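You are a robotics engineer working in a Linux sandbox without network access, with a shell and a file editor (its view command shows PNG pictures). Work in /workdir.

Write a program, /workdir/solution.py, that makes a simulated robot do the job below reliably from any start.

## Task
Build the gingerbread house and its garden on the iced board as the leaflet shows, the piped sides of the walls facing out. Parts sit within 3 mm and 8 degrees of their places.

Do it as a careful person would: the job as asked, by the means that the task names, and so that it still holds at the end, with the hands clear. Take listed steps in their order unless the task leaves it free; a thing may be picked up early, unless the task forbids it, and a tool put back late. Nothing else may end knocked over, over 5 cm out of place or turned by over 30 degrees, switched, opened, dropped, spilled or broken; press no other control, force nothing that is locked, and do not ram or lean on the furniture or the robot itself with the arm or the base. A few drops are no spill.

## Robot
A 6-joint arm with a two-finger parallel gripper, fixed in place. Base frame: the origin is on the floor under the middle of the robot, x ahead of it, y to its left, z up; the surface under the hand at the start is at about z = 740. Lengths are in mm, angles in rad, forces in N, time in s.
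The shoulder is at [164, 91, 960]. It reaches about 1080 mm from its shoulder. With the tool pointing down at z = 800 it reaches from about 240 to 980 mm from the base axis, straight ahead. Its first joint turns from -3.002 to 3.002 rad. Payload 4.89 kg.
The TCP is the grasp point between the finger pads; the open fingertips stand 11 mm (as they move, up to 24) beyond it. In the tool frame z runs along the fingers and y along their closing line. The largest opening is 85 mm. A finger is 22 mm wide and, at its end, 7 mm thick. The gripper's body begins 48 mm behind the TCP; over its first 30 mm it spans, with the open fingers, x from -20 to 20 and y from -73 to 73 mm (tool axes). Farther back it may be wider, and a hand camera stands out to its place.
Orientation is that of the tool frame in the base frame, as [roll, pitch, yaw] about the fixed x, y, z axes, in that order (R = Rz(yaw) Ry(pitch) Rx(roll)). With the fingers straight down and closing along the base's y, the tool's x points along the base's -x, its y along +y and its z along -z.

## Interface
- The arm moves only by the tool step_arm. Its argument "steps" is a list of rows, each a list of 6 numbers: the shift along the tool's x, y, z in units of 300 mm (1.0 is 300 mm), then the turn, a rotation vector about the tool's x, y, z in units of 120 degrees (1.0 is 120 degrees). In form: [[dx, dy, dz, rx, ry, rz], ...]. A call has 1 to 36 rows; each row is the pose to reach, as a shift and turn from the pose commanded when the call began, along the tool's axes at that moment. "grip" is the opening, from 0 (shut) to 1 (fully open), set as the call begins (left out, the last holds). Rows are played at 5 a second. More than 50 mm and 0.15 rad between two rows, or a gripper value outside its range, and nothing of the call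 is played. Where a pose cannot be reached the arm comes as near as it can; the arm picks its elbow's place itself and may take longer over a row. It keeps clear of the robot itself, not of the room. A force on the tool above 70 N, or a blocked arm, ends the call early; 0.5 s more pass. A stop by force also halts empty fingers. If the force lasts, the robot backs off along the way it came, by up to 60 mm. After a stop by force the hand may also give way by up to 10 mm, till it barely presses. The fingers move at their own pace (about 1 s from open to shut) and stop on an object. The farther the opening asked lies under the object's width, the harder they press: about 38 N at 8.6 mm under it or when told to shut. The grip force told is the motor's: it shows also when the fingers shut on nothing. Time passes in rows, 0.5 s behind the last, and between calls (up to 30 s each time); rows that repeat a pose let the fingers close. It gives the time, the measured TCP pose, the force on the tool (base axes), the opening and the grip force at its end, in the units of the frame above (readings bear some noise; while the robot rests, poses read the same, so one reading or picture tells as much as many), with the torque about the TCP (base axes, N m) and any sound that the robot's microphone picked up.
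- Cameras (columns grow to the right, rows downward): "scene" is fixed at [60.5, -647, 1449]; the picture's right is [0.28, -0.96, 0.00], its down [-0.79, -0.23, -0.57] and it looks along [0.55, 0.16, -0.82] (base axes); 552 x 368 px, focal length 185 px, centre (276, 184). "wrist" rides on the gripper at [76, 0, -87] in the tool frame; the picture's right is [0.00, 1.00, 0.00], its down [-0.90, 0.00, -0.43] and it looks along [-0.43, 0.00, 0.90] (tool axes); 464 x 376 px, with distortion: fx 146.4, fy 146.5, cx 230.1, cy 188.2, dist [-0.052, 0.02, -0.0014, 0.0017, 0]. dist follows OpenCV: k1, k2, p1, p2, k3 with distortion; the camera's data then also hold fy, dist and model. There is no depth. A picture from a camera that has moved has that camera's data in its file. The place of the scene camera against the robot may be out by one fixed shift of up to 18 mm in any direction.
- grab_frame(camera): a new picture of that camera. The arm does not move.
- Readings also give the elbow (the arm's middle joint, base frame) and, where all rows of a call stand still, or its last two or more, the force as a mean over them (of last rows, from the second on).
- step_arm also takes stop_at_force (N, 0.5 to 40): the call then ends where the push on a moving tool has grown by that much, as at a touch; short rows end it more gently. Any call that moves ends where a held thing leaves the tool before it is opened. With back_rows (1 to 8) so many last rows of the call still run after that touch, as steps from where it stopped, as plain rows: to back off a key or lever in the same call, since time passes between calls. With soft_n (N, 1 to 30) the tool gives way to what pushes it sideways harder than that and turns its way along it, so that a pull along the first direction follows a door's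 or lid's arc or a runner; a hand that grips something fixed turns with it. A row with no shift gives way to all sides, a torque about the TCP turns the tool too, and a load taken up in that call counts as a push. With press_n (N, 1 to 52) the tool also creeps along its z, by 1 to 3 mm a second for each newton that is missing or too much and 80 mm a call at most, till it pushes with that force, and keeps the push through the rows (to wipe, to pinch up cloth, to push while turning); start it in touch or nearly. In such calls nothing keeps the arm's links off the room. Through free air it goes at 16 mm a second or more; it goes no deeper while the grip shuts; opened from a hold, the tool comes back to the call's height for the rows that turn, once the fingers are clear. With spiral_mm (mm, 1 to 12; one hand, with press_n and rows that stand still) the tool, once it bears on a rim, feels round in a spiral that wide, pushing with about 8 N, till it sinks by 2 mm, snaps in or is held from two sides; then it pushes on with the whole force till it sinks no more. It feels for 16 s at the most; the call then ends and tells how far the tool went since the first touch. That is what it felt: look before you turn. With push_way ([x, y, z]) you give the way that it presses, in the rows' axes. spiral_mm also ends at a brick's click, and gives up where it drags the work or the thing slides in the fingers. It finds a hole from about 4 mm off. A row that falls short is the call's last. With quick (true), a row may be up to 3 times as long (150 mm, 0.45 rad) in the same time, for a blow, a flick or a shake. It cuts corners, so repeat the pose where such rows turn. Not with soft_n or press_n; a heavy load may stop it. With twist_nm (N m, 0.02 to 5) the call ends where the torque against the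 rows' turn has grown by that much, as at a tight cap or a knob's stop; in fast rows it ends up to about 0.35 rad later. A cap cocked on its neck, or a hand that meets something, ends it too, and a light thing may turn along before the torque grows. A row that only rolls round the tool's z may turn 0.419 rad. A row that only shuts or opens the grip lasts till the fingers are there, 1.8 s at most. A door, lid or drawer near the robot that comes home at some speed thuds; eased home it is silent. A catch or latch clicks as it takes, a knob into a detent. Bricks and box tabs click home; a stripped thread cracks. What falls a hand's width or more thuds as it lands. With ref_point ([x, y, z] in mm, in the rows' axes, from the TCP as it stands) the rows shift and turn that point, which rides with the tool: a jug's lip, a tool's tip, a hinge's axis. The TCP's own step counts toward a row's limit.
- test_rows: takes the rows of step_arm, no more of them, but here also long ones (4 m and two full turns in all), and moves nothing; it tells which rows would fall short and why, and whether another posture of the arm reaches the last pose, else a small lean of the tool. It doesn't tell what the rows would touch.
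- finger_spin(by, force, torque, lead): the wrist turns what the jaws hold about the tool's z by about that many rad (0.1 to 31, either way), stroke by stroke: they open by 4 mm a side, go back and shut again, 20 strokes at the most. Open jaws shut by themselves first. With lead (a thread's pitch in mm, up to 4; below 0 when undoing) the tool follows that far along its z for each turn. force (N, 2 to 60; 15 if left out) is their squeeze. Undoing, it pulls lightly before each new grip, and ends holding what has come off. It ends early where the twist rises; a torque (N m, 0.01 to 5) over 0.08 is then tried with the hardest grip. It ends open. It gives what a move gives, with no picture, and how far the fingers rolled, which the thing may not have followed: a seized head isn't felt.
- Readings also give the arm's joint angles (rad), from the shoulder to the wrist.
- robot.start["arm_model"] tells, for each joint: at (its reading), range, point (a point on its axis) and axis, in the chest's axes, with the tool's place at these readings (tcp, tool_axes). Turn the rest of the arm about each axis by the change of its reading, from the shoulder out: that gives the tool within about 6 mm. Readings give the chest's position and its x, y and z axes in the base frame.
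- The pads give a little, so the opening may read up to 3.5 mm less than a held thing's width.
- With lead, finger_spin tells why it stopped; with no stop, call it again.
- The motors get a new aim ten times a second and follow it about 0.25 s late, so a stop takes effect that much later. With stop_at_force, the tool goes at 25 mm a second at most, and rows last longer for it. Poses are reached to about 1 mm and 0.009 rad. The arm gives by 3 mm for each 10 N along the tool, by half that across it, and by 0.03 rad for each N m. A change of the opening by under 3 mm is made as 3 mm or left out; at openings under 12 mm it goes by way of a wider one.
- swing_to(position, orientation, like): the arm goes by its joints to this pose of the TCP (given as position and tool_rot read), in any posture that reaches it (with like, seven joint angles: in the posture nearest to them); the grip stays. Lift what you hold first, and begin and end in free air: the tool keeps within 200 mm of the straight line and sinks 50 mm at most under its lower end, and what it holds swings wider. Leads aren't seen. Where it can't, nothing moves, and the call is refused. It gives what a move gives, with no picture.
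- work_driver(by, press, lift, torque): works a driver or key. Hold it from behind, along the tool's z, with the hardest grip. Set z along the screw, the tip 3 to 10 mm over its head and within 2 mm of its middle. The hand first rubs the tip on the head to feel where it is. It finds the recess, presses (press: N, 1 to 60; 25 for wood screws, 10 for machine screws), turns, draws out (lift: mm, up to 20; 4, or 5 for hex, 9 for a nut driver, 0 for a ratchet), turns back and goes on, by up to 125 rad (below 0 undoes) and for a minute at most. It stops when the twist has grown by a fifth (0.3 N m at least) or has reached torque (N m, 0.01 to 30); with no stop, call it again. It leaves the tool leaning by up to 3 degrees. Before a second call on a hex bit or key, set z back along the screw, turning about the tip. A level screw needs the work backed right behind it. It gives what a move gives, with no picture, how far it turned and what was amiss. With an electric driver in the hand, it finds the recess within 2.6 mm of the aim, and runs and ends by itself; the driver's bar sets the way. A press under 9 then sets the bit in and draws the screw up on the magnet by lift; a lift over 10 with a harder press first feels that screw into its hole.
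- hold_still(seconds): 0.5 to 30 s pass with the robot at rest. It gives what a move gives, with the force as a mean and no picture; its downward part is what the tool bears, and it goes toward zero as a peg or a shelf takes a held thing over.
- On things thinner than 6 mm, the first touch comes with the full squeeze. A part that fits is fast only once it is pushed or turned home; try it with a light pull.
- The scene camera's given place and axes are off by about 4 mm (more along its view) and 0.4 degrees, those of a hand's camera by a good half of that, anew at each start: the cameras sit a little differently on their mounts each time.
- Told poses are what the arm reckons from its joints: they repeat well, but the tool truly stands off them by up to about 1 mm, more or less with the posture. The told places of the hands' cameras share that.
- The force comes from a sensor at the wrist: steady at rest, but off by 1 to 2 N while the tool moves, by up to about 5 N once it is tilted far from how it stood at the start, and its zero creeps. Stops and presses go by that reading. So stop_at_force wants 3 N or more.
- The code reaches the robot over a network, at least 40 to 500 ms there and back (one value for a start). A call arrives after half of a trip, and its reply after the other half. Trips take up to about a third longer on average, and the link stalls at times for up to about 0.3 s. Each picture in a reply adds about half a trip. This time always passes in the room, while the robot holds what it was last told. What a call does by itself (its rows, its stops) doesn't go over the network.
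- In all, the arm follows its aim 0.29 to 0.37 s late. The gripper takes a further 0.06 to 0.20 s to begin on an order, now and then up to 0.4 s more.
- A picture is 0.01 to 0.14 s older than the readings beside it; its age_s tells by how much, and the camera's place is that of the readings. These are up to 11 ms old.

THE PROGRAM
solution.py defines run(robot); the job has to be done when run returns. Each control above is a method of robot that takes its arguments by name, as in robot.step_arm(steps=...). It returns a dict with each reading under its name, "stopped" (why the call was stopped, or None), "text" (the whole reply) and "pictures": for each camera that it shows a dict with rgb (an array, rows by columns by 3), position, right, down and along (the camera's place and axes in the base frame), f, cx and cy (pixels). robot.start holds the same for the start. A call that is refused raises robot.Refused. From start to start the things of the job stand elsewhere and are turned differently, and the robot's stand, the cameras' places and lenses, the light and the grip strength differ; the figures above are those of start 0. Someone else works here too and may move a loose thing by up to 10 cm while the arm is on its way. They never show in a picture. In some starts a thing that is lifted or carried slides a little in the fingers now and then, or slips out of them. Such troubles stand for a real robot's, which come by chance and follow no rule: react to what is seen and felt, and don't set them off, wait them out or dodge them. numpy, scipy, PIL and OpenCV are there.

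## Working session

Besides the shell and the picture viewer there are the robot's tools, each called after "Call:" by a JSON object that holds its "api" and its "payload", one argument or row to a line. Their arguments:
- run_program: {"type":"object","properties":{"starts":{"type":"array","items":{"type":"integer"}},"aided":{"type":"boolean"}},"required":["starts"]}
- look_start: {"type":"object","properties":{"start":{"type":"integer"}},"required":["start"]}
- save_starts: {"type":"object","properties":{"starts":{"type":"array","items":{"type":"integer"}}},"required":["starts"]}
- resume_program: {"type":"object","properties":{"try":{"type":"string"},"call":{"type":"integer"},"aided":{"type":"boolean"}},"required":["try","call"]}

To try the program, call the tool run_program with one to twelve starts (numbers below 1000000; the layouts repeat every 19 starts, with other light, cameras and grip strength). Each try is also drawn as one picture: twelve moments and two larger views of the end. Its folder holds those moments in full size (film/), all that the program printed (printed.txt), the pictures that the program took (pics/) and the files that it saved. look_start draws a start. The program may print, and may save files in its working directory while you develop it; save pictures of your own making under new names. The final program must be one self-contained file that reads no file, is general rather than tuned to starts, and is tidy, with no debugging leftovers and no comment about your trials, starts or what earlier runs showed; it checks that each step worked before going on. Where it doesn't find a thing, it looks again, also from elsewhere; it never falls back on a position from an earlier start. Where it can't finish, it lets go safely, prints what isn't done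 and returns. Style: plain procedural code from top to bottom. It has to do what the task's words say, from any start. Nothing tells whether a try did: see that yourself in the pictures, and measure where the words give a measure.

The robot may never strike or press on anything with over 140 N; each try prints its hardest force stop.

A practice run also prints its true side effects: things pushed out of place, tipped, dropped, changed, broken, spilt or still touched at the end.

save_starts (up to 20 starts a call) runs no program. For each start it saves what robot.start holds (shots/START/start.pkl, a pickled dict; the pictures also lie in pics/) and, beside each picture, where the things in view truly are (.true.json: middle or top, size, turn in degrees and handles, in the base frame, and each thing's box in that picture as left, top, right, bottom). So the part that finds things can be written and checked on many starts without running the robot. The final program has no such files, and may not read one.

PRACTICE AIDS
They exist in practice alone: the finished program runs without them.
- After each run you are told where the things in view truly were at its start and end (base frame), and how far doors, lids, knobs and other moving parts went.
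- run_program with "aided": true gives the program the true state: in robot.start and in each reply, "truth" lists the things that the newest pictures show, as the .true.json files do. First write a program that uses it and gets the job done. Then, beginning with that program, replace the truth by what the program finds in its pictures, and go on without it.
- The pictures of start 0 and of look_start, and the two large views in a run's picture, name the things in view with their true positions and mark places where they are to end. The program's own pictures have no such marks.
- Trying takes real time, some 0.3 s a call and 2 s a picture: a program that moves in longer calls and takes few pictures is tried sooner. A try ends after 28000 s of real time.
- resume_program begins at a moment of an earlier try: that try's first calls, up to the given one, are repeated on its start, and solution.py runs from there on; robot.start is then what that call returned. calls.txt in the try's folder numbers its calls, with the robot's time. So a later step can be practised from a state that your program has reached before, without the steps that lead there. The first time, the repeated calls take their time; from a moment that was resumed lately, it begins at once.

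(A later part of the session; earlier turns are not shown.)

```bash
cd /workdir && cat dev/src/a_model.py dev/src/c_arm.py
```

```text
"""Builds the gingerbread house and its garden from the parts in the two racks.

Lengths are in mm, angles in rad, poses are 4 x 4 matrices in the base frame.
A plate's own frame lies in the middle of its foot, z up, the piped side toward -y.
That of the chimney lies in its middle, that of a lollipop in its ball.
"""
from functools import lru_cache

import cv2
import numpy as np
from scipy.ndimage import gaussian_filter1d
from scipy.spatial.transform import Rotation

X, Y, Z = np.eye(3)
DEG = np.pi / 180
TABLE = 740.0
RACK_TOP, BOARD_TOP, SLOT_DEPTH = 14.0, 20.0, 10.0
RANDOM = np.random.default_rng(1)
WORLD = []
ROOM = {'away': X, 'leaflet': 5000.0}
inv = np.linalg.inv


# ---------------------------------------------------------------- poses

def unit(v):
    return np.asarray(v, float) / np.linalg.norm(v)


def heading(angle):
    return np.array([np.cos(angle), np.sin(angle), 0.0])


def frame(position, axes):
    pose = np.eye(4)
    pose[:3, :3], pose[:3, 3] = axes, position
    return pose


def turned(axis, angle):
    return frame((0, 0, 0), Rotation.from_rotvec(np.asarray(axis) * angle).as_matrix())


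def at(x=0.0, y=0.0, z=0.0, yaw=0.0):
    return frame((x, y, z), turned(Z, yaw)[:3, :3])


def raised(pose, height):
    return at(z=height) @ pose


def nudges(steps):
    """Poses from rows of a shift and a rotation vector."""
    steps = np.atleast_2d(steps)
    poses = np.tile(np.eye(4), (len(steps), 1, 1))
    poses[:, :3, 3] = steps[:, :3]
    poses[:, :3, :3] = Rotation.from_rotvec(steps[:, 3:]).as_matrix()
    return poses


def difference(start, end):
    """Shift and rotation vector from one pose to another, in the first one's axes."""
    step = inv(start) @ end
    return np.r_[step[:3, 3], Rotation.from_matrix(step[:3, :3]).as_rotvec()]


def separation(first, second):
    """How far apart two poses are, with a turn counted as the way it makes at the rim of a large part."""
    return np.linalg.norm(difference(first, second) * (1, 1, 1, 60, 60, 60))


def yaw_of(pose):
    return np.arctan2(pose[1, 0], pose[0, 0])


def carry(pose, points):
    return np.asarray(points, float) @ pose[:3, :3].T + pose[:3, 3]


def pointing(position, z, x):
    z = unit(z)
    x = unit(x - z * (x @ z))
    return frame(position, np.column_stack([x, np.cross(z, x), z]))


# ---------------------------------------------------------------- shapes

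BROWN, RED, PINK, GREEN, BLUE, GREY, WHITE, DARK = range(8)


def solid(vertices, faces, colour, core, spacing=4.0):
    """A closed mesh, with sample points along its outer edges."""
    vertices = np.asarray(vertices, float)
    normals = np.array([unit(np.cross(vertices[f], vertices[np.roll(f, -1)]).sum(0)) for f in faces])
    owner = {(a, b): k for k, f in enumerate(faces) for a, b in zip(f, np.roll(f, -1))}
    edges = []
    for (a, b), k in owner.items():
        side, n1, n2 = vertices[b] - vertices[a], normals[k], normals[owner[b, a]]
        if a < b and np.cross(n1, n2) @ side > -1e-6:
            count = int(np.ceil(np.linalg.norm(side) / spacing))
            edges += [np.r_[vertices[a] + side * (i + 0.5) / count, side / count, n1, n2, colour, core]
                      for i in range(count)]
    return {'vertices': vertices, 'faces': faces, 'normals': normals, 'edges': np.array(edges), 'colour': colour}


def distance_map(outline):
    """A function that gives the distance of 2D points from a polygon, negative inside."""
    corner = np.min(outline, 0) - 30
    size = np.ceil((np.max(outline, 0) + 30 - corner) * 4).astype(int)
    mask = cv2.fillPoly(np.zeros(size[::-1], np.uint8), [np.round((outline - corner) * 4).astype(np.int32)], 1)
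    distances = (cv2.distanceTransform(1 - mask, cv2.DIST_L2, 5) - cv2.distanceTransform(mask, cv2.DIST_L2, 5)) / 4

    def distance(points):
        u, v = np.clip((points - corner) * 4 + 0.5, 0, size - 1).astype(int).T
        return distances[v, u]

    return distance


def prism(half, thickness, colour, core=2.0, spacing=4.0):
    """A slab from the right half of its outline, given as x, z from the foot upward."""
    outline = list(half) + [(-x, z) for x, z in half[::-1] if x > 0]
    n = len(outline)
    vertices = [(x, y, z) for y in (-thickness / 2, thickness / 2) for x, z in outline]
    faces = [list(range(n)), list(range(2 * n - 1, n - 1, -1))]
    faces += [[i, i + n, (i + 1) % n + n, (i + 1) % n] for i in range(n)]
    across = distance_map(outline)

    def distance(points):
        beyond = np.array([across(points[:, ::2]), abs(points[:, 1]) - thickness / 2])
        return np.hypot(*np.maximum(beyond, 0)) + np.minimum(beyond.max(0), 0)

    return {**solid(vertices, faces, colour, core, spacing), 'distance': distance, 'outline': np.float32(outline)}


def block(width, depth, low, high, colour, core, spacing=4.0):
    return prism([(width / 2, low), (width / 2, high)], depth, colour, core, spacing)


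def lathe(profile, colour, core, n=14):
    vertices = [heading(2 * np.pi * i / n) * r + Z * z for r, z in profile for i in range(n)]
    faces = [list(range(n - 1, -1, -1)), list(range(len(vertices) - n, len(vertices)))]
    faces += [[k + i, k + (i + 1) % n, k + (i + 1) % n + n, k + i + n]
              for k in range(0, len(vertices) - n, n) for i in range(n)]
    across = distance_map(profile + [(-r, z) for r, z in profile[::-1]])
    return {**solid(vertices, faces, colour, core),
            'distance': lambda points: across(np.c_[np.hypot(points[:, 0], points[:, 1]), points[:, 2]])}


def dark_patch(pose, width, depth, spacing):
    """Edge samples of a dark rectangle, a slot or a mark, that shows toward the z of its pose."""
    corners = carry(pose, [(a * width / 2, b * depth / 2, 0) for a, b in ((-1, -1), (1, -1), (1, 1), (-1, 1))])
    edges = solid(corners, [[0, 1, 2, 3], [3, 2, 1, 0]], DARK, min(2.0, depth / 2), spacing)['edges']
    for normals in (edges[:, 6:9], edges[:, 9:12]):
        normals[normals @ pose[:3, 2] < 0] = 0
    return edges


def arc(radius, z, first, last, n):
    return [(radius * np.cos(a), z + radius * np.sin(a)) for a in np.linspace(first, last, n) * DEG]


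GABLE = [(34.5, 0), (34.5, 28.5), (41.5, 28.5), (41.5, 0), (52, 0), (52, 32.5), (65.5, 48), (59.5, 53), (55, 47.3),
         (3.6, 90), (3.6, 79.5)]
PLATES = {
    'wall': ([(56, 0), (56, 66), (43.5, 66), (43.5, 38), (36.5, 38), (36.5, 66)], BROWN),
    'window gable': (GABLE, BROWN),
    'doorway gable': (arc(12, 27, 75, 0, 4) + [(12, 0)] + GABLE, BROWN),
    'door': ([(12, 0)] + arc(12, 38, 0, 78, 5), BROWN),
    'ridge': ([(36.5, 0), (36.5, 7), (43.5, 7), (43.5, 0), (58, 0), (58, 37), (10.5, 37), (10.5, 32)], BROWN),
    'forked tree': ([(15, 0), (15, 10), (30, 10), (21, 32), (23.5, 32), (15, 52), (17.5, 52), (9, 70), (3.5, 70),
                     (3.5, 40)], GREEN),
    'pointed tree': ([(3.5, 30), (3.5, 0), (30, 0), (21, 22), (23.5, 22), (15, 42), (17.5, 42), (0, 80)], GREEN),
    'man': ([(12, 0), (12, 10), (14.5, 15), (9, 32), (9, 38.5), (19, 40), (21, 44.5), (16, 50.5)]
            + arc(10, 57.5, -40, 78, 6), BROWN),
    'snowman': ([(10, 0)] + arc(14.5, 25, -46, 68, 7) + arc(10, 48, -50, 45, 5) + [(7, 63)], WHITE),
    'fence': ([(40, 0), (40, 31), (34, 38), (28, 31), (28, 25), (23, 25), (23, 31), (17, 38), (11, 31), (11, 25),
               (6, 25), (6, 31), (0, 38)], BROWN),
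}
SHAPES = {name: [prism(half, 6, colour)] for name, (half, colour) in PLATES.items()}
SHAPES.update({
    'roof': [block(116, 66, 0, 6, BROWN, 6), lathe([(8.7, 6), (7.5, 14), (5, 21)], RED, 5)],
    'chimney': [prism([(3.5, -7.5), (3.5, -14.5), (5.5, -17.5), (10, -17.5), (10, 13.5)], 18, BROWN, 3, 3.0),
                block(22, 20, 13.5, 17.5, WHITE, 2, 3.0)],
    'lollipop': [lathe(arc(9, 0, -78, 78, 8), PINK, 5), lathe([(2, -41), (2, -9)], WHITE, 2, 8)],
    'board': [block(300, 240, 0, BOARD_TOP, WHITE, 40, 20.0), block(320, 260, 0, 4, WHITE, 40, 400.0)],
    'grey rack': [block(260, 300, 0, RACK_TOP, GREY, 15, 12.0)],
    'blue rack': [block(260, 300, 0, RACK_TOP, BLUE, 15, 12.0)],
})
EDGES = {name: np.vstack([body['edges'] for body in bodies]) for name, bodies in SHAPES.items()}
EDGES['snowman'] = np.vstack([EDGES['snowman']] + [
    dark_patch(at(0, 3 * side, z) @ turned(X, -side * np.pi / 2), width, height, 2.0)
    for side in (1, -1) for z, width, height in ((57.2, 13, 2.4), (39, 13, 2.4), (29.7, 4, 4), (20.2, 4, 4))])
CORNERS = {name: np.vstack([body['vertices'] for body in bodies]) for name, bodies in SHAPES.items()}
SKINS = {name: np.vstack([CORNERS[name], EDGES[name][:, :3]]) for name in SHAPES}
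PIPED = ('wall', 'window gable', 'doorway gable')

# Where each plate stands in its rack.
SHARED_SLOTS = {'wall': (55, 55), 'fence': (65, 0), 'man': (-35, 0), 'pointed tree': (-85, 55), 'forked tree': (-85, 115)}
RACK_SLOTS = {
    'grey rack': {**SHARED_SLOTS, 'window gable': (50, 115), 'ridge': (55, -50), 'snowman': (-100, 0)},
    'blue rack': {**{name: (-x, y) for name, (x, y) in SHARED_SLOTS.items()}, 'doorway gable': (-50, 115), 'door': (100, 0)},
}

# The slots and holes of the racks and the board: x, y, length along x, length along y.
SLOTS = {rack: [(x, y, 2 * max(a for a, z in PLATES[name][0] if z == 0) + 1, 7) for name, (x, y) in places.items()]
         + [(-85 if rack == 'grey rack' else 85, -110, 5, 5)] for rack, places in RACK_SLOTS.items()}
SLOTS['board'] = [(-38, 50, 7, 113), (38, 50, 7, 113), (-110, 60, 31, 7), (110, 60, 31, 7), (19, -14, 7, 25),
                  (-75, -45, 25, 7), (62, -45, 25, 7), (112, -30, 21, 7), (-95, -100, 81, 7), (95, -100, 81, 7),
                  (-26, -100, 5, 5), (26, -100, 5, 5)]
TOPS = {'board': BOARD_TOP, 'grey rack': RACK_TOP, 'blue rack': RACK_TOP}
SLOT_EDGES = {name: np.vstack([dark_patch(at(x, y, TOPS[name]), width, depth, 8.0) for x, y, width, depth in slots])
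              for name, slots in SLOTS.items()}


def centroid(name):
    """Where a part balances, in its own frame."""
    if name not in PLATES:
        return 3 * Z if name == 'roof' else 0 * Z
    moments = cv2.moments(SHAPES[name][0]['outline'])
    return Z * moments['m01'] / moments['m00']


# ---------------------------------------------------------------- what stands where


def new_thing(name, pose, base=None):
    """Enters a thing into the world. With a base, it moves along with that rack or board."""
    thing = {'name': name, 'pose': pose, 'base': base}
    WORLD.append(thing)
    return thing


def forget(thing):
    WORLD[:] = [other for other in WORLD if other is not thing and other['base'] is not thing]


def bases():
    return [thing for thing in WORLD if thing['name'] in SLOTS]


def racks():
    return [thing for thing in WORLD if thing['name'] in RACK_SLOTS]


def in_rack(thing):
    return any(thing['base'] is rack for rack in racks())


def nearest_base(point):
    return min(bases(), key=lambda base: np.linalg.norm((base['pose'][:3, 3] - point)[:2]))


def support_heights(points):
    """Heights of the table, rack or board under points."""
    heights = np.full(len(points), TABLE)
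    for base in bases():
        top = SHAPES[base['name']][0]['vertices'].max(0)
        heights[(abs(carry(inv(base['pose']), points)[:, :2]) < top[:2]).all(1)] = TABLE + top[2]
    return heights


def ground(points):
    """Heights of the table under points, or of the leaflet that leans back from it."""
    return TABLE + np.clip(2 * (points @ ROOM['away'] - ROOM['leaflet']), 0, 290)


def corners_of(thing):
    return carry(thing['pose'], CORNERS[thing['name']])


def middle_of(thing):
    return carry(thing['pose'], centroid(thing['name']))


def riders(base):
    return [thing for thing in WORLD if thing['base'] is base]


def put(thing, pose):
    step = pose @ inv(thing['pose'])
    for rider in riders(thing):
        rider['pose'] = step @ rider['pose']
    thing['pose'] = pose


def edges_with_riders(base):
    """Edge samples of a rack or the board and of all that stands in it, in its own frame."""
    rows = [EDGES[base['name']]]
    for rider in riders(base):
        pose, edges = inv(base['pose']) @ rider['pose'], EDGES[rider['name']].copy()
        edges[:, :12] = (edges[:, :12].reshape(-1, 3) @ pose[:3, :3].T).reshape(-1, 12)
        edges[:, :3] += pose[:3, 3]
        rows.append(edges)
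    return np.vstack(rows)


# ---------------------------------------------------------------- the arm

SHOULDER = np.array([60.0, 0.0, 960.0])
CAMERA_ON_HAND = np.array([76.0, 0.0, -87.0])
BALL = np.array([heading(turn * DEG) * np.cos(rise * DEG) + Z * np.sin(rise * DEG)
                 for rise in (-80, -55, -28, 0) for turn in range(0, 360, 30)])

# The last readings, the commanded pose (aim), the held part and its pose in the tool's frame (grip).
ARM = {'held': None}


class Failed(Exception):
    """A step could not be done."""


class Dropped(Exception):
    """The held part has left the fingers."""


def wrist(position, z):
    """The axes of the fifth and the fourth joint, how far the arm is stretched, and the wrist's radius."""
    centre = position - 242 * z - SHOULDER
    radius = np.hypot(centre[0], centre[1])
    side = heading(np.arctan2(centre[1], centre[0]) - np.arcsin(134 / max(radius, 135)) + np.pi / 2)
    out = unit(np.cross(z, side))
    return out, side, np.linalg.norm(centre - 134 * side - 100 * out), radius


def roll_of(pose):
    """The last joint's angle, whose range ends near 0 and a full turn less a little."""
    out = wrist(pose[:3, 3], pose[:3, 2])[0]
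    return np.arctan2(np.cross(out, pose[:3, 2]) @ pose[:3, 0], out @ pose[:3, 0]) % (2 * np.pi)


def reachable(pose):
    stretch, radius = wrist(pose[:3, 3], pose[:3, 2])[2:]
    return stretch < 805 and radius > 260 and abs(roll_of(pose) - np.pi) < 166 * DEG and pose[2, 2] < -0.4


def bearing(point):
    return np.arctan2(point[1] - SHOULDER[1], point[0] - SHOULDER[0])


def between(start, end, step, count=None):
    """Rows from one pose to another: the TCP goes straight, and the last joint stays within its range."""
    rolls = roll_of(start), roll_of(end)

    def part_way(share):
        position = start[:3, 3] + (end[:3, 3] - start[:3, 3]) * share
        z = unit(start[:3, 2] + (end[:3, 2] - start[:3, 2]) * share)
        out, roll = wrist(position, z)[0], rolls[0] + (rolls[1] - rolls[0]) * share
        return pointing(position, z, np.cos(roll) * out + np.sin(roll) * np.cross(out, z))

    if not count:
        marks = [part_way(share) for share in np.linspace(0, 1, 9)]
        turn = 8 * max(np.linalg.norm(difference(a, b)[3:]) for a, b in zip(marks, marks[1:]))
        count = max(1, int(np.ceil(max(np.linalg.norm(end[:3, 3] - start[:3, 3]) / step, turn / 0.138))))
    return [part_way((k + 1) / count) for k in range(count)]


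def take_reading(reply):
    ARM['pose'] = frame(reply['position'], Rotation.from_euler('xyz', reply['tool_rot']).as_matrix())
    ARM['opening'], ARM['squeeze'], ARM['stopped'] = reply['opening'], reply['finger_force'], reply.get('stopped') or ''


def reset_aim():
    ARM['aim'], ARM['doubt'] = ARM['pose'], np.diag([0.3, 0.3, 0.3, 0.002, 0.002, 0.002]) ** 2


def track_aim(aim, free):
    """Keeps the estimate of the commanded pose, from which all rows count, true to the readings in free air."""
    step = inv(ARM['aim']) @ aim
    back = step[:3, :3].T
    lever = np.block([[back, -back @ np.cross(np.eye(3), step[:3, 3])], [np.zeros((3, 3)), back]])
    doubt = lever @ ARM['doubt'] @ lever.T + np.diag([0.04, 0.04, 0.04, 1e-4, 1e-4, 1e-4]) ** 2
    if free:
        gain = doubt @ inv(doubt + np.diag([0.5, 0.5, 0.5, 0.004, 0.004, 0.004]) ** 2)
        aim, doubt = aim @ nudges(gain @ difference(aim, ARM['pose']))[0], doubt - gain @ doubt
    ARM['aim'], ARM['doubt'] = aim, doubt


def check_hold():
    if ARM['held'] and (ARM['opening'] < 1.5 or ARM['squeeze'] < 1.2):
        raise Dropped


def play(robot, poses, free=False, **options):
    """Plays poses as rows. Tells whether all were played."""
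    for first in range(0, len(poses), 36):
        batch = poses[first:first + 36]
        rows = [(difference(ARM['aim'], pose) / ([300] * 3 + [120 * DEG] * 3)).tolist() for pose in batch]
        take_reading(robot.step_arm(steps=rows, **options))
        miss, way = difference(batch[-1], ARM['pose']), difference(ARM['aim'], batch[-1])
        reached = not ARM['stopped'] and np.linalg.norm(miss[:3]) < (4 if free else 12) and np.linalg.norm(miss[3:]) < 0.08
        if reached:
            track_aim(batch[-1], free and first + 36 >= len(poses))
        elif "row's line" in ARM['stopped']:
            share = difference(ARM['aim'], ARM['pose'])[:3] @ way[:3] / (way[:3] @ way[:3])
            track_aim(ARM['aim'] @ nudges(way * share)[0], False)
            ARM['doubt'] += np.diag([0.2, 0.2, 0.2, 0, 0, 0]) ** 2
        else:
            reset_aim()
        check_hold()
        if 'left the tool' in ARM['stopped']:
            # The fingers are not holding any less than they should, so the way goes on from the nearest row.
            row = first + np.argmin([separation(ARM['pose'], pose) for pose in batch])
            return play(robot, poses[row:], free, **options)
        if not reached:
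            return False
    return True


def move(robot, *targets, step=45.0, rest=1, free=False, **options):
    poses = []
    for target in targets:
        poses += between(poses[-1] if poses else ARM['aim'], target, step)
    return play(robot, poses + poses[-1:] * rest, free, **options)


def set_fingers(robot, opening):
    play(robot, [ARM['aim']] * 3, grip=min(opening / 85, 1))


def tip_length(opening):
    """How far the fingertips stand beyond the TCP."""
    return 24.5 - 57.15 * (1 - np.sqrt(1 - (opening / 114.3 - 0.1) ** 2))


@lru_cache(maxsize=None)
def hand_points(opening):
    """Points on the skin of the fingers, the gripper and its camera, in the tool's frame."""
    half, tip = opening / 2, tip_length(opening)
    sections = [(tip - back, 11, half, half + 7 + back * 0.12) for back in (0, 3, 6, 10, 14, 18, 23, 28, 33, 38)]
    sections += [(z, 20, 0, min(73, half + y))
                 for z, y in ((tip - 44, 24), (-28, 31), (-34, 36), (-41, 42), (-48, 48), (-55, 55), (-62, 62), (-70, 64), (-78, 66))]
    points = [(x, side * y, z) for z, width, near, far in sections for side in (-1, 1)
              for x in np.linspace(-width, width, 5) for y in np.linspace(near, far, 3 + int(far - near) // 10)]
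    points += [heading(a) * r + Z * z for z, r in ((-80, 40), (-100, 42), (-125, 42), (-150, 45), (-190, 50))
               for a in np.arange(18) * 20 * DEG]
    points += [CAMERA_ON_HAND + (x, y, z) for x in (-30, -18, -5, 6, 18) for y in (-22, -11, 0, 11, 22) for z in (-30, 8)]
    return np.array(points)


def wrist_points(tool):
    """Points on the underside of the wrist's joints, with the tool at this pose."""
    out, side = wrist(tool[:3, 3], tool[:3, 2])[:2]
    centre = tool[:3, 3] - 242 * tool[:3, 2]
    joints = [centre + a * out + b * side for a, b in ((20, 0), (-40, 0), (-100, 15), (-100, -65), (-100, -145))]
    return np.vstack([joint + 48 * BALL for joint in joints])


def distance_from(bodies, points):
    """The least distance of these points from the bodies, negative inside, 25 at the most."""
    least = 25.0
    for body in bodies:
        near = ((points > body['vertices'].min(0) - least) & (points < body['vertices'].max(0) + least)).all(1)
        if near.any():
            least = min(least, body['distance'](points[near]).min())
        if least < 0:
            break
    return least


def clearance(points, *ignored):
    """The least distance of these points from the table and from all things."""
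    least = (points[:, 2] - ground(points)).min()
    low, high = points.min(0) - 25, points.max(0) + 25
    for thing in WORLD:
        corners = corners_of(thing)
        if least > 0 and (corners.max(0) > low).all() and (corners.min(0) < high).all() and all(thing is not i for i in ignored):
            least = min(least, distance_from(SHAPES[thing['name']], carry(inv(thing['pose']), points)))
    return least


def map_cell(points):
    return np.clip(points[..., :2] / 4 + 350.5, 0, 699).astype(np.int32)


def skyline(ignored):
    """A map of how high things stand on the table, each widened by a margin."""
    heights = np.full((700, 700), TABLE + BOARD_TOP, np.float32)
    shapes = [corners_of(thing) for thing in WORLD if thing is not ignored]
    for corners in sorted(shapes, key=lambda corners: corners[:, 2].max()):
        cv2.fillConvexPoly(heights, cv2.convexHull(map_cell(corners)), max(corners[:, 2].max(), TABLE + BOARD_TOP))
    return cv2.dilate(heights, np.ones((7, 7), np.uint8)).T


def height_over(heights, points):
    return (points[:, 2] - np.maximum(heights[tuple(map_cell(points).T)], ground(points))).min()


def overhead(pose, height):
    """The pose lifted to that height, drawn in toward the robot where the arm is too short for it."""
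    pose = raised(pose, max(0, height - pose[2, 3]))
    while wrist(pose[:3, 3], pose[:3, 2])[2] > 808:
        pose = at(*unit((SHOULDER - pose[:3, 3]) * (1, 1, 0)) * 4) @ pose
    return pose


def route(start, end, opening):
    """Rows that go up, across and down again, as high as the hand and what it holds need to pass over everything."""
    points = [hand_points(round(ARM['opening'])), hand_points(round(opening))]
    if ARM['held']:
        points.append(carry(ARM['grip'], SKINS[ARM['held']['name']]))
    points, heights = np.vstack(points), skyline(ARM['held'])
    rows = [start] + between(start, end, 40)
    fine = [start] + [pose for a, b in zip(rows, rows[1:]) for pose in between(a, b, 0, 4)]
    needs = [pose[2, 3] + 12 - height_over(heights, np.vstack([carry(pose, points), wrist_points(pose)])) for pose in fine]
    levels = np.array([max(*needs[max(0, 4 * k - 4):4 * k + 5], pose[2, 3]) for k, pose in enumerate(rows)])
    levels = np.minimum(np.maximum.accumulate(levels), np.maximum.accumulate(levels[::-1])[::-1])
    stops = [overhead(pose, level) for pose, level in zip(rows, levels)]
    poses = [start]
    for k, stop in enumerate(stops + [end]):
        if separation(poses[-1], stop) > 0.5:
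            poses += between(poses[-1], stop, 48) + [stop] * (k == 0 or k == len(stops) - 1)
    return poses[1:]


def travel(robot, target, opening=None):
    """Goes to a pose in free air, over everything on the way."""
    options = {} if opening is None else {'grip': opening / 85}
    for _ in range(2):
        poses = route(ARM['aim'], target, opening or ARM['opening'])
        while poses and np.allclose(poses[-1], target, atol=1e-6):
            poses.pop()
        if play(robot, poses + [target] * 3, True, **options):
            return
        move(robot, overhead(ARM['aim'], ARM['aim'][2, 3] + 30))
    raise Failed('the arm is blocked')


def snap(robot):
    return make_view(robot.grab_frame(camera='wrist')['pictures']['wrist'])


def viewpoint(eye, azimuth):
    """A pose that has the camera at eye, looking down, on that side of the tool or as near to it as can be reached."""
    outward = unit((eye - SHOULDER) * (1, 1, 0))
    for pull in range(0, 500, 30):
        for lean in (0, 0.2):
            for change in (0, 180, 25, -25, 155, -155, 55, -55, 90, -90):
                pose = pointing((0, 0, 0), outward * lean - Z, heading(azimuth + change * DEG))
                pose[:3, 3] = eye - outward * pull * np.sign((eye - SHOULDER) @ outward - 550) - pose[:3, :3] @ CAMERA_ON_HAND
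                while reachable(pose):
                    if clearance(carry(pose, hand_points(round(ARM['opening'])))) > 12:
                        return pose
                    pose = raised(pose, 10)
    raise Failed('a place to look from is out of reach')


def look(robot, eye, azimuth):
    travel(robot, viewpoint(eye, azimuth))
    return snap(robot)


def look_twice(robot, spot, height, azimuth):
    """Two pictures from above a spot, one from either side of the line through it along the azimuth."""
    azimuth += np.pi * (heading(azimuth) @ ARM['aim'][:3, 0] < 0)
    eyes = [np.r_[spot[:2], height] + 55 * heading(azimuth + side * np.pi / 2) for side in (1, -1)]
    return [look(robot, eye, azimuth) for eye in sorted(eyes, key=lambda eye: np.linalg.norm(eye - ARM['aim'][:3, 3]))]
```

```bash
cd /workdir && cat dev/src/b_vision.py
```

```text
# ---------------------------------------------------------------- pictures

EYE = {'mount': np.eye(4), 'white': np.array([1.0, 0.9, 0.8])}


def ramp(value, zero, one):
    return np.clip((value - zero) / (one - zero), 0, 1)


def colour_maps(rgb):
    """How much each pixel looks like each of the colours."""
    r, g, b = np.log(np.maximum(cv2.GaussianBlur(rgb, (0, 0), 0.6), 0) / EYE['white'] + 4).transpose(2, 0, 1)
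    warm, yellow, light = r - g, g - b, np.minimum(np.minimum(r, g), b) / 0.4
    return np.array([
        ramp(warm, 0.28, 0.38) * ramp(warm, 1.2, 0.9) * ramp(yellow, 0.1, 0.3),
        ramp(warm, 0.8, 1.2) * ramp(yellow, -0.3, -0.1),
        ramp(warm, 0.5, 1.0) * ramp(yellow, 0.0, -0.25),
        ramp(warm, -0.1, -0.3) * ramp(yellow, 0.12, 0.3),
        ramp(warm, -0.05, -0.17) * ramp(yellow, 0.0, -0.1),
        ramp(abs(warm), 0.2, 0.08) * ramp(abs(yellow), 0.3, 0.14),
        light, -light], np.float32)


def make_view(picture):
    """A picture freed of distortion, with its camera and a mask of what the fingers leave open."""
    rgb = picture['rgb'].astype(np.float32)
    lens = np.array([[picture['f'], 0, picture['cx']], [0, picture.get('fy', picture['f']), picture['cy']], [0, 0, 1]])
    hidden = np.ones(rgb.shape[:2], np.uint8)
    hidden[3:-3, 3:-3] = 0
    on_hand = 'dist' in picture
    if on_hand:
        grid = cv2.initUndistortRectifyMap(lens, np.array(picture['dist'], float), None, lens, rgb.shape[1::-1], cv2.CV_32FC1)
        rgb = cv2.remap(rgb, *grid, cv2.INTER_CUBIC, borderMode=cv2.BORDER_REPLICATE)
        hidden = cv2.remap(hidden, *grid, cv2.INTER_NEAREST, borderValue=1) | hidden
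        black = (cv2.blur(rgb, (3, 3)).max(2) < 50).astype(np.uint8)
        black[:int(picture['cy']) + 8] = 0
        hidden |= cv2.dilate(black, np.ones((7, 7), np.uint8))
        hidden[int(picture['cy']) + 90:] = 1
    axes = np.column_stack([picture['right'], picture['down'], picture['along']])
    return {'rgb': rgb, 'maps': colour_maps(rgb), 'open': hidden == 0, 'lens': lens, 'on_hand': on_hand,
            'told': frame(picture['position'], Rotation.from_matrix(axes).as_matrix())}


def camera(view):
    return view['told'] @ EYE['mount'] if view['on_hand'] else view['told']


def pixels(view, points):
    """Pixel places of points that are given in the camera's frame."""
    lens = view['lens']
    return points[..., :2] / np.maximum(points[..., 2:], 1.0) * lens.diagonal()[:2] + lens[:2, 2]


def project(view, points):
    return pixels(view, carry(inv(camera(view)), points))


def at_height(view, pixel, z):
    """The point at height z that a pixel shows."""
    eye = camera(view)
    ray = eye[:3, :3] @ inv(view['lens']) @ np.r_[pixel, 1]
    return eye[:3, 3] + ray * (z - eye[2, 3]) / min(ray[2], -1e-3)


def index(view, places):
    height, width = view['open'].shape
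    return (np.clip(places[..., 1] + 0.5, 0, height - 1).astype(int), np.clip(places[..., 0] + 0.5, 0, width - 1).astype(int))


def in_front(corners):
    """The part of a polygon that lies in front of the camera."""
    if corners[:, 2].min() > 10:
        return corners
    kept = []
    for a, b in zip(corners, np.roll(corners, -1, 0)):
        if a[2] > 10:
            kept.append(a)
        if (a[2] > 10) != (b[2] > 10):
            kept.append(a + (b - a) * (10 - a[2]) / (b[2] - a[2]))
    return np.array(kept).reshape(-1, 3)


def render(view, things):
    """The depth and the colour (-1 for none) that these things give each pixel."""
    height, width = view['open'].shape
    nearness, colour = np.full((height, width), 1e-4), np.full((height, width), -1)
    for thing in things:
        pose = inv(camera(view)) @ thing['pose']
        for body in SHAPES[thing['name']]:
            vertices, normals = carry(pose, body['vertices']), body['normals'] @ pose[:3, :3].T
            for face, normal in zip(body['faces'], normals):
                offset = normal @ vertices[face[0]]
                corners = in_front(vertices[face]) if offset < -1e-3 else []
                if len(corners) < 3:
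                    continue
                places = pixels(view, corners)
                u0, v0 = np.maximum(places.min(0), 0).astype(int)
                u1, v1 = np.minimum(places.max(0) + 2, (width, height)).astype(int)
                if u1 <= u0 or v1 <= v0:
                    continue
                mask = np.zeros((v1 - v0, u1 - u0), np.uint8)
                cv2.fillPoly(mask, [np.round((places - (u0, v0)) * 16).astype(np.int32)], 1, shift=4)
                a, b, c = normal @ inv(view['lens']) / offset
                near = np.clip(a * np.arange(u0, u1) + b * np.arange(v0, v1)[:, None] + c,
                               1 / corners[:, 2].max(), 1 / corners[:, 2].min())
                wins = (mask > 0) & (near > nearness[v0:v1, u0:u1])
                nearness[v0:v1, u0:u1][wins] = near[wins]
                colour[v0:v1, u0:u1][wins] = body['colour']
    return 1 / nearness, colour


def outline(edges, view, poses):
    """For each pose: the edge samples' pixels, outward normals, lengths (0 off the silhouette) and depths."""
    poses = (inv(camera(view)) @ poses).astype(np.float32)
    edges = edges.astype(np.float32)
    axes, origin = poses[:, :3, :3].transpose(0, 2, 1), poses[:, None, :3, 3]
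    points = edges[:, :3] @ axes + origin
    eye = -(axes @ origin.transpose(0, 2, 1))[..., 0]
    facing = [eye @ n.T > (n * edges[:, :3]).sum(1) for n in (edges[:, 6:9], edges[:, 9:12])]
    sign = (facing[0].astype(np.float32) - facing[1]) * (points[..., 2] > 15)
    places = pixels(view, points)
    along = pixels(view, points + edges[:, 3:6] @ axes) - places
    length = np.hypot(along[..., 0], along[..., 1]) + 1e-6
    normals = along[..., ::-1] * (-1, 1) * (sign / length)[..., None]
    return places, normals, length * abs(sign), np.maximum(points[..., 2], 15)


def likeness(edges, views, poses, probe):
    """For each pose, how well the silhouette parts the thing's colour from other colours (-1 to 1)."""
    colours, scores = edges[:, 12].astype(int), []
    for batch in np.array_split(poses, len(poses) * len(edges) // 200000 + 1):
        gain, total = 0.0, 15.0
        for view in views:
            places, normals, length, depth = outline(edges, view, batch)
            scale = view['lens'][0, 0] / depth
            inner = index(view, places - normals * np.maximum(scale * np.minimum(probe, edges[:, 13]), 1.0)[..., None])
            outer = index(view, places + normals * np.maximum(scale * probe, 2.0)[..., None])
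            step = np.clip(view['maps'][(colours, *inner)] - view['maps'][(colours, *outer)], -1, 1)
            seen = view['open'][inner] & view['open'][outer]
            gain = gain + (step * length * seen).sum(1)
            total = total + (length * np.where(seen, 1, 0.3)).sum(1)
        scores.append(gain / total)
    return np.concatenate(scores)


def search(edges, views, poses, spread, probe, keep=30, pivot=np.eye(4)):
    """Climbs from the best of many poses to the one that fits the views best. Gives it and its likeness."""
    few = edges[RANDOM.permutation(len(edges))[:150]]
    poses = poses[np.argsort(-likeness(few, views, poses, probe))[:keep]]
    for shrink in 0.7 ** np.arange(8):
        steps = RANDOM.normal(size=(len(poses), 30, 6)) * spread * shrink
        steps[:, 0] = 0
        tried = poses[:, None] @ (pivot @ nudges(steps.reshape(-1, 6)) @ inv(pivot)).reshape(len(poses), -1, 4, 4)
        scores = likeness(edges, views, tried.reshape(-1, 4, 4), max(probe * shrink, 2.0)).reshape(len(poses), -1)
        order = np.argsort(-scores.max(1))[:max(4, int(len(poses) * 0.7))]
        poses = tried[order, scores.argmax(1)[order]]
    return poses[0], scores.max()


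def match_edges(thing, edges, view, reach):
    """Finds, across each visible piece of the silhouette, the edge in the picture."""
    places, normals, length, depth = (a[0] for a in outline(edges, view, thing['pose'][None]))
    distance, behind = render(view, WORLD)
    colours = edges[:, 12].astype(int)
    inner, outer = index(view, places - normals), index(view, places + 2 * normals)
    slack = np.where(colours == DARK, 6, 4)
    seen = ((length > 0.7) & view['open'][inner] & view['open'][outer] & (behind[outer] != colours)
            & (distance[outer] > depth - slack) & (distance[inner] > depth - 12)
            & ((behind[inner] == colours) | (colours == DARK)))
    if not seen.any():
        return np.zeros((0, 3)), np.zeros((0, 2)), np.zeros((0, 2)), np.zeros(0), 0.0
    places, normals, length, colours = places[seen], normals[seen], length[seen], colours[seen]
    offsets = np.arange(-reach - 2, reach + 2.1, 0.25)
    sideways = normals[:, ::-1] * (1, -1) * np.minimum(length, 8)[:, None]
    grid = places[:, None] + normals[:, None] * offsets[:, None]
    profile = np.mean([cv2.remap(view['rgb'], (grid + sideways[:, None] * k).astype(np.float32), None, cv2.INTER_LINEAR)
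                       for k in (-0.3, -0.1, 0.1, 0.3)], 0)
    slope = 4 * np.linalg.norm(gaussian_filter1d(profile, 2.5, axis=1, order=1), axis=2)
    kind = view['maps'][(colours[:, None], *index(view, grid))]
    contrast = np.clip(kind[:, 1:-15] - kind[:, 15:-1], 0, 1)
    before, middle, after = slope[:, 7:-9], slope[:, 8:-8], slope[:, 9:-7]
    merit = (middle > before) * (middle >= after) * contrast * np.sqrt(middle) / (1 + (offsets[8:-8] / reach) ** 2)
    best = np.arange(len(places)), merit.argmax(1)
    found = (merit[best] > 0) & (contrast[best] > 0.3) & (middle[best] > 4)
    bend = np.minimum(before[best] - 2 * middle[best] + after[best], -1e-6)
    offset = offsets[8:-8][best[1]] + 0.125 * (before[best] - after[best]) / bend
    weight = np.minimum(length, 8) * ramp(contrast[best], 0, 0.7) * ramp(middle[best], 0, 10)
    return (edges[seen, :3][found], (places + normals * offset[:, None])[found], normals[found], weight[found],
            np.minimum(length, 8).sum())


def refine(thing, views, sigma, edges=None, reaches=(3, 2, 1.5), pivot=None, calibrate=False):
    """Fits a thing's pose to the edges in the views. Gives the share of the outline that was found.

    sigma says how far the pose may be off, at a pivot given in the thing's frame or else at its middle.
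    With calibrate, the hand camera's mount is fitted along.
    """
    edges = EDGES[thing['name']] if edges is None else edges
    pivot = at(*centroid(thing['name'])) if pivot is None else pivot
    first, share = thing['pose'] @ pivot, 0.0
    stiffness = 1 / np.r_[sigma, np.array([4, 4, 4, 0.01, 0.01, 0.01]) * (1 if calibrate else 1e-4), 0.15] ** 2
    mount, swell = EYE['mount'], 0.0
    for reach in reaches:
        matches = [match_edges(thing, edges, view, reach) for view in views]
        for _ in range(4):
            system = np.diag(stiffness)
            pull = -stiffness * np.r_[difference(first, thing['pose'] @ pivot), difference(mount, EYE['mount']), swell]
            found = 0.0
            for view, (points, targets, normals, weight, _) in zip(views, matches):
                pose, points = inv(camera(view)) @ thing['pose'] @ pivot, carry(inv(pivot), points)
                seen = carry(pose, points)
                miss = ((pixels(view, seen) - targets) * normals).sum(1) + swell
                way = normals * view['lens'].diagonal()[:2] / seen[:, 2:]
                way = np.c_[way, -(way * seen[:, :2]).sum(1) / seen[:, 2]]
                own = way @ pose[:3, :3]
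                slopes = np.c_[own, np.cross(points, own), -way, -np.cross(seen, way), np.ones(len(miss))]
                trust = weight / (1 + (miss / (0.25 * reach)) ** 2)
                system += slopes.T @ (slopes * trust[:, None])
                pull -= slopes.T @ (trust * miss)
                found += (weight * (abs(miss) < 0.8)).sum()
            step = np.linalg.solve(system, pull)
            put(thing, thing['pose'] @ pivot @ nudges(step[:6])[0] @ inv(pivot))
            swell += step[12]
            if calibrate:
                EYE['mount'] = EYE['mount'] @ nudges(step[6:12])[0]
        share = found / (sum(match[4] for match in matches) + 20)
    return share


def coverage(thing, views):
    """The share of the pixels at which a thing should show that do have its colour; 1 if it is hidden."""
    hits = total = 10
    for view in views:
        depth, colour = render(view, [thing])
        shown = (colour >= 0) & (colour < GREY) & view['open'] & (depth < render(view, WORLD)[0] + 0.1)
        hits += (view['maps'][:, shown][colour[shown], np.arange(shown.sum())] > 0.3).sum()
        total += shown.sum()
    return hits / total
```

```bash
cd /workdir && cat dev/src/d_find.py
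```

```text
# ---------------------------------------------------------------- finding the board and the racks

# How far a pose may be off: on the table, anywhere, and standing in a slot.
FLAT = np.array([1, 1, 1e-4, 1e-6, 1e-6, 0.01])
FREE = np.array([1, 1, 1, 0.05, 0.05, 0.05])
IN_SLOT = np.array([1.5, 0.6, 0.1, 0.04, 0.002, 0.01])


def flat_poses(centre, radius, step, yaws):
    span = np.arange(-radius, radius + 1, step)
    x, y, yaw = (a.ravel() for a in np.meshgrid(span, span, yaws))
    return nudges(np.c_[centre[0] + x, centre[1] + y, TABLE + 0 * x, 0 * x, 0 * x, yaw][np.hypot(x, y) <= radius])


def fit_base(base, views, doubt):
    """Fits the board by its slots, a rack also by its outline and what stands in it. Tells whether it is there."""
    edges, before = SLOT_EDGES[base['name']], base['pose']
    if base['name'] != 'board':
        edges = np.vstack([edges, edges_with_riders(base)])
    if refine(base, views, FLAT * doubt, edges) > 0.25:
        return True
    put(base, before)
    return False


def search_base(base, views, centre, radius):
    """Looks for the board or a rack around a point. Tells whether it is there."""
    poses, before = flat_poses(centre, radius, 14, np.arange(45) * 8 * DEG), base['pose']
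    for other in bases():
        if other is not base:
            poses = poses[np.linalg.norm(poses[:, :2, 3] - other['pose'][:2, 3], axis=1) > 230]
    edges = edges_with_riders(base)
    if base['name'] == 'board':
        edges = np.vstack([edges, SLOT_EDGES['board']])
    pose = search(edges, views, poses, FLAT * 7, 14)[0]
    turns = np.array([pose @ at(yaw=k * np.pi / 2) for k in range(4)])
    pose, score = max((search(edges, views, turn @ nudges(RANDOM.normal(size=(300, 6)) * FLAT * 4), FLAT * 3, 4, 8)
                       for turn in turns), key=lambda result: result[1])
    put(base, pose)
    if score > 0.12 and fit_base(base, views, 5):
        return True
    put(base, before)
    return False


def look_over(robot, spot):
    """A wide view of the table around a spot, from high up on the robot's side."""
    return look(robot, np.r_[spot[:2], TABLE + 400] - 90 * heading(bearing(spot)), bearing(spot) + np.pi)


def find_board(robot):
    """Finds the board, and learns from it the camera's true mount and the colour of white."""
    board = new_thing('board', at())
    scene = make_view(robot.start['pictures']['scene'])
    guess = search(SHAPES['board'][0]['edges'], [scene], flat_poses(SHOULDER, 900, 30, np.arange(12) * 15 * DEG),
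                   FLAT * 14, 25, 60)[0]
    ahead = bearing(ARM['pose'][:3, 3])
    for spot in [guess[:3, 3]] + [SHOULDER + 620 * heading(ahead + turn * DEG) for turn in (0, -35, 35, -70, 70)]:
        overview = look_over(robot, spot)
        if not search_base(board, [overview], spot, 260):
            continue
        icing = carry(board['pose'], RANDOM.uniform((-130, -100, BOARD_TOP), (130, 100, BOARD_TOP), (500, 3)))
        white = np.median(overview['rgb'][index(overview, project(overview, icing))], 0)
        EYE['white'], EYE['mount'] = white / white[0], np.eye(4)
        overview['maps'] = colour_maps(overview['rgb'])
        centre, views = board['pose'][:3, 3], []
        for turn, height in ((140, 190), (80, 260), (20, 190), (290, 190), (230, 260), (185, 190)):
            azimuth = bearing(centre) + turn * DEG
            views.append(look(robot, centre + Z * height + 20 * heading(azimuth), azimuth))
        if refine(board, views, FLAT * 10, SLOT_EDGES['board'], (5, 4, 3, 2, 1.5, 1.5), calibrate=True) > 0.6:
            return board, [overview] + views
    raise Failed('the board was not found')


def find_rack(robot, name, board, views):
    """Finds a rack with the plates in it, and adds the pictures taken of it to the views."""
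    rack = new_thing(name, at(z=TABLE))
    for part, (x, y) in RACK_SLOTS[name].items():
        new_thing(part, at(x, y, TABLE + RACK_TOP - SLOT_DEPTH), rack)
    centre = board['pose'][:3, 3]
    for turn in (None, -30, 30, 0):
        wide = views[0] if turn is None else look_over(robot, SHOULDER + 640 * heading(bearing(centre) + turn * DEG))
        if search_base(rack, [wide], centre, 520):
            near = [look(robot, carry(rack['pose'], (x, y, 260)), yaw_of(rack['pose'])) for x, y in ((110, -70), (-30, -20))]
            if fit_base(rack, near, 5):
                views += near
                return
    raise Failed(f'the {name} was not found')


def fence_off_leaflet():
    """Closes the far side of the table to the hand: the leaflet may begin right behind the farthest thing."""
    first, second = (rack['pose'][:3, 3] for rack in racks())
    away = unit(np.cross(Z, second - first))
    ROOM['away'] = away * np.sign(away @ (first - SHOULDER))
    ROOM['leaflet'] = max((corners_of(thing) @ ROOM['away']).max() for thing in WORLD) + 35


# ---------------------------------------------------------------- finding the parts

def main_colour(name):
    """The colour by which a part is sighted: the snowman shows by its buttons."""
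    return GREEN if name == 'snowman' else SHAPES[name][0]['colour']


def resting_attitudes(name):
    """The ways a part lies on a level top, apart from turns about the vertical."""
    if name in PLATES:
        return [turned(X, np.pi / 2), turned(X, -np.pi / 2)]
    if name == 'chimney':
        return [at()] + [turned(axis, np.pi / 2) for axis in (X, -X, Y, -Y)]
    return [at()] if name == 'roof' else [turned(X, 80.2 * DEG)]


def unexplained(view, thing):
    """The view with all known parts but this one masked out."""
    known = render(view, [other for other in WORLD if other is not thing and other['name'] not in SLOTS])[1] >= 0
    return {**view, 'open': view['open'] & (cv2.dilate(known.astype(np.uint8), np.ones((5, 5), np.uint8)) == 0)}


def patches(view, name):
    """Patches that a part could account for, by colour and size: the middle's pixel and place of each."""
    sizes = np.sort(np.ptp(CORNERS[name], axis=0))
    level, least = (0.12, 4) if name == 'snowman' else (0.5, 0.06 * sizes[1] * sizes[2])
    mask = ((view['maps'][main_colour(name)] > level) & view['open']).astype(np.uint8)
    _, _, stats, middles = cv2.connectedComponentsWithStats(cv2.morphologyEx(mask, cv2.MORPH_CLOSE, np.ones((5, 5), np.uint8)))
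    found = []
    for stat, middle in zip(stats[1:], middles[1:]):
        point = at_height(view, middle, TABLE + 22)
        area = stat[4] * (carry(inv(camera(view)), point)[2] / view['lens'][0, 0]) ** 2
        if least < area < 3 * sizes[1] * sizes[2] and np.linalg.norm(point - nearest_base(point)['pose'][:3, 3]) < 400:
            found.append((middle, point))
    return found


def likely_poses(name, view, pixel, count=16000):
    """Random poses that put a part at a pixel, most of them resting on what is under it."""
    resting = np.array(resting_attitudes(name))
    poses = nudges(np.c_[np.zeros((count, 5)), RANDOM.uniform(-np.pi, np.pi, count)]) @ resting[RANDOM.integers(len(resting), size=count)]
    tumbled = RANDOM.random(count) < 0.65
    poses[tumbled, :3, :3] = Rotation.from_quat(RANDOM.normal(size=(tumbled.sum(), 4))).as_matrix()
    lift = -(poses[:, 2, :3] @ (CORNERS[name] - centroid(name)).T).min(1)
    lift += tumbled * (RANDOM.random(count) < 0.3) * RANDOM.uniform(-10, 90, count)
    eye, point = camera(view)[:3, 3], at_height(view, pixel, TABLE + 22)
    scatter = RANDOM.normal(size=(count, 3)) * (1, 1, 0) * RANDOM.uniform(2, 11, (count, 1))
    heights = support_heights(point + scatter) + lift
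    middles = eye + (point - eye) * ((heights - eye[2]) / (point[2] - eye[2]))[:, None] + scatter
    poses[:, :3, 3] = middles - poses[:, :3, :3] @ centroid(name)
    return poses


def sightings(name, views, thing=None):
    """Poses at which a part of this kind seems to lie, the likeliest first; near the thing, if one is given."""
    views = [unexplained(view, thing) for view in views]
    edges = SHAPES[name][0]['edges'] if name == 'lollipop' else EDGES[name]
    seeds = sorted(((np.linalg.norm(point - camera(view)[:3, 3]), pixel, point, view)
                    for view in views for pixel, point in patches(view, name)), key=lambda seed: seed[0])
    tried, found = [], []
    for _, pixel, point, view in seeds:
        far_off = thing and np.linalg.norm((point - middle_of(thing))[:2]) > 80
        if far_off or len(tried) > 11 or any(np.linalg.norm(point - other) < 12 for other in tried):
            continue
        tried.append(point)
        witnesses = [other for other in views if other is view or other['open'][index(other, project(other, point))]]
        witnesses = views if thing else sorted(witnesses, key=lambda other: np.linalg.norm(camera(other)[:3, 3] - point))[:4]
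        pose, score = search(edges, witnesses, likely_poses(name, view, pixel), FREE * (2.5, 2.5, 2.5, 1.6, 1.6, 1.6), 5, 40,
                             at(*centroid(name)))
        found.append((pose, score * len(witnesses) / (len(witnesses) + 0.3)))
    poses = [pose for pose, score in sorted(found, key=lambda result: -result[1]) if score > 0.12]
    return [pose for k, pose in enumerate(poses) if all(np.linalg.norm(pose[:3, 3] - other[:3, 3]) > 12 for other in poses[:k])]


def levelled(thing):
    """The pose of a part that lies nearly flat on the table, a rack or the board, squared up; else None."""
    name, pose = thing['name'], thing['pose'].copy()
    up = max((attitude[2, :3] for attitude in resting_attitudes(name)), key=lambda up: up @ pose[2, :3])
    if up @ pose[2, :3] < np.cos((4 if name in PLATES or name == 'roof' else 8) * DEG):
        return None
    middle = middle_of(thing)
    pose[:3, :3] = turned(np.cross(pose[:3, :3] @ up, Z), 1)[:3, :3] @ pose[:3, :3]
    pose[:3, 3] = middle - pose[:3, :3] @ centroid(name)
    gap = carry(pose, CORNERS[name])[:, 2].min() - support_heights([middle])[0]
    return raised(pose, -gap) if abs(gap) < 3 else None


def fit_lollipop(lollipop, views):
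    """Fits the ball, then the stick: in a hole if there is one under it, else wherever it shows."""
    ball, stick = (body['edges'] for body in SHAPES['lollipop'])
    share = refine(lollipop, views, FREE * (4, 4, 4, 1e-4, 1e-4, 1e-4), ball)
    centre = lollipop['pose'][:3, 3]
    for foot in holes():
        if np.linalg.norm(centre - foot - 41 * Z) < 7:
            seated = np.linalg.norm(centre - foot) < 43
            lollipop['pose'] = pointing(foot + 41 * unit(centre - foot) if seated else centre, centre - foot, X)
            return share
    poses = np.array([at(*centre, yaw * DEG) @ turned(X, tilt * DEG) for yaw in range(0, 360, 5) for tilt in range(35, 175, 4)])
    tips = centre - 41 * poses[:, :3, 2]
    lollipop['pose'] = search(stick, views, poses[tips[:, 2] > support_heights(tips) - 1.5], FREE * (0.1, 0.1, 0.1, 1, 1, 0), 2, 12)[0]
    share = min(share, refine(lollipop, views, FREE * (1, 1, 1, 1, 1, 1e-4)))
    centre, axis = lollipop['pose'][:3, 3], lollipop['pose'][:3, 2]
    lollipop['pose'] = pointing(centre, axis, np.cross(Z, axis))
    return share


def holes():
    """The floors of the holes for lollipops."""
    return [carry(base['pose'], (x, y, TOPS[base['name']] - SLOT_DEPTH))
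            for base in bases() for x, y, width, depth in SLOTS[base['name']] if width == depth]


def fit_loose(thing, views):
    """Fits a part whose pose is roughly known. Gives how well it fits, from 0 to 1."""
    if thing['name'] == 'lollipop':
        share = fit_lollipop(thing, views)
    else:
        share = refine(thing, views, FREE * 4, reaches=(4, 3, 2, 1.5, 1.5))
    free, level = thing['pose'], levelled(thing)
    if level is not None:
        thing['pose'] = level
        level_share = refine(thing, views, FLAT * (2, 2, 1, 1, 1, 5), pivot=inv(level) @ at(*middle_of(thing)), reaches=(2, 1.5, 1.5))
        if level_share < 0.88 * share:
            thing['pose'] = free
        share = max(share, level_share)
    return share * coverage(thing, views)


def look_alikes(name, pose):
    """A pose and the other one in which the part looks much the same."""
    if name in PLATES:
        return [pose, pose @ at(z=CORNERS[name][:, 2].max()) @ turned(Y, np.pi)]
    return [pose, pose @ at(yaw=np.pi / 2)] if name == 'chimney' else [pose]


def close_views(robot, thing, azimuth):
    return look_twice(robot, middle_of(thing), max(corners_of(thing)[:, 2].max() + 130, TABLE + 175), azimuth)


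def stand_in_slot(plate, views):
    """If a plate stands upright in a slot of a rack, it becomes one of that rack's plates."""
    rack = nearest_base(plate['pose'][:3, 3])
    pose = inv(rack['pose']) @ plate['pose']
    x, y, z = pose[:3, 3]
    for slot_x, slot_y, length, _ in SLOTS[rack['name']] if rack['name'] in RACK_SLOTS else []:
        if pose[2, 2] > 0.98 and abs(pose[0, 0]) > 0.997 and abs(x - slot_x) < length / 2 and np.hypot(y - slot_y, z - RACK_TOP + SLOT_DEPTH) < 3:
            plate['base'] = rack
            plate['pose'] = rack['pose'] @ at(x, slot_y, RACK_TOP - SLOT_DEPTH, np.pi * (pose[0, 0] < 0))
            refine(plate, views, IN_SLOT, pivot=at())


def examine(robot, name, guess):
    """Takes a close look for a part near a guessed pose. Enters it into the world and gives it, if it is there."""
    thing, views = new_thing(name, guess), []
    for turn in (90, 0):
        views += close_views(robot, thing, yaw_of(nearest_base(guess[:3, 3])['pose']) + turn * DEG)
        results = []
        for start in [thing['pose']] + sightings(name, views, thing)[:2]:
            for thing['pose'] in look_alikes(name, start):
                results.append((fit_loose(thing, views), thing['pose']))
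        score, thing['pose'] = max(results, key=lambda result: result[0])
        if name not in PLATES and score > 0.45 and (name == 'lollipop' or levelled(thing) is not None):
            return thing
    if score < 0.25:
        forget(thing)
        return None
    if name in PLATES:
        stand_in_slot(thing, views)
    return thing


def seek(robot, name, spot):
    """Looks for a part around a spot, then over each rack and the board. Gives it, or None."""
    yaw = yaw_of(nearest_base(spot)['pose'])
    elsewhere = sorted((carry(base['pose'], (0, y, 0)) for base in bases() for y in (-150, 50)),
                       key=lambda place: np.linalg.norm(place - spot))
    for place, turn in [(spot, 90), (spot, 0)] + [(place, 90) for place in elsewhere]:
        views = look_twice(robot, place, TABLE + 290, yaw + turn * DEG)
        for guess in sightings(name, views)[:2]:
            thing = examine(robot, name, guess)
            if thing:
                return thing
    return None


def find_loose(robot, name, count, views):
    """Enters up to count loose parts of a kind into the world: sighted in the views and confirmed from close by."""
    found = []
    for guess in sightings(name, views)[:count + 2]:
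        if len(found) < count and all(np.linalg.norm(guess[:3, 3] - other['pose'][:3, 3]) > 18 for other in found):
            found += filter(None, [examine(robot, name, guess)])
    for _ in range(count - len(found)):
        seek(robot, name, carry(racks()[0]['pose'], (0, -150, 0)))


def piping(plate, views, side):
    """The share of a standing plate's face, on that side along its y, that is not bare biscuit."""
    body = SHAPES[plate['name']][0]
    points = RANDOM.uniform((-60, 0, 14), (60, 0, 90), (3000, 3))
    points = carry(plate['pose'], points[body['distance'](points) < -2.9] + 3 * side * Y)
    bare = [1.0]
    for view in views:
        if carry(inv(plate['pose']), camera(view)[:3, 3])[1] * side > 25:
            seen = carry(inv(camera(view)), points)
            places = index(view, pixels(view, seen))
            bare += list(view['maps'][BROWN][places][view['open'][places] & (render(view, WORLD)[0][places] > seen[:, 2] - 8)])
    return 1 - np.mean(bare)


def confirm(robot, thing):
    """Looks whether a part stands in its rack or on the board as believed, and corrects its pose."""
    name, base = thing['name'], thing['base']
    azimuth = yaw_of(thing['pose'] if name in PLATES else base['pose'] @ at(yaw=np.pi / 2))
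    views = close_views(robot, thing, azimuth)
    if not fit_base(base, views, 2):
        search_base(base, [look_over(robot, base['pose'][:3, 3])], base['pose'][:3, 3], 140)
        views = close_views(robot, thing, azimuth)
        fit_base(base, views, 4)
    if name == 'lollipop':
        share = fit_lollipop(thing, views)
    elif base['name'] == 'board':
        share = refine(thing, views, FREE * (1.5, 1.5, 1.5, 0.6, 0.3, 0.4))
    else:
        share = refine(thing, views, IN_SLOT, pivot=at())
    if name in PIPED and in_rack(thing) and piping(thing, views, 1) > piping(thing, views, -1) + 0.03:
        thing['pose'] = thing['pose'] @ at(yaw=np.pi)
    return share > 0.2 and coverage(thing, views) > 0.4


def locate(robot, thing):
    """Finds a part anew: where it is believed to be, or else wherever it is. Gives it, or None."""
    name, believed = thing['name'], thing['pose']
    if thing['base'] and confirm(robot, thing):
        return thing
    forget(thing)
    return examine(robot, name, believed) or seek(robot, name, believed[:3, 3])
```

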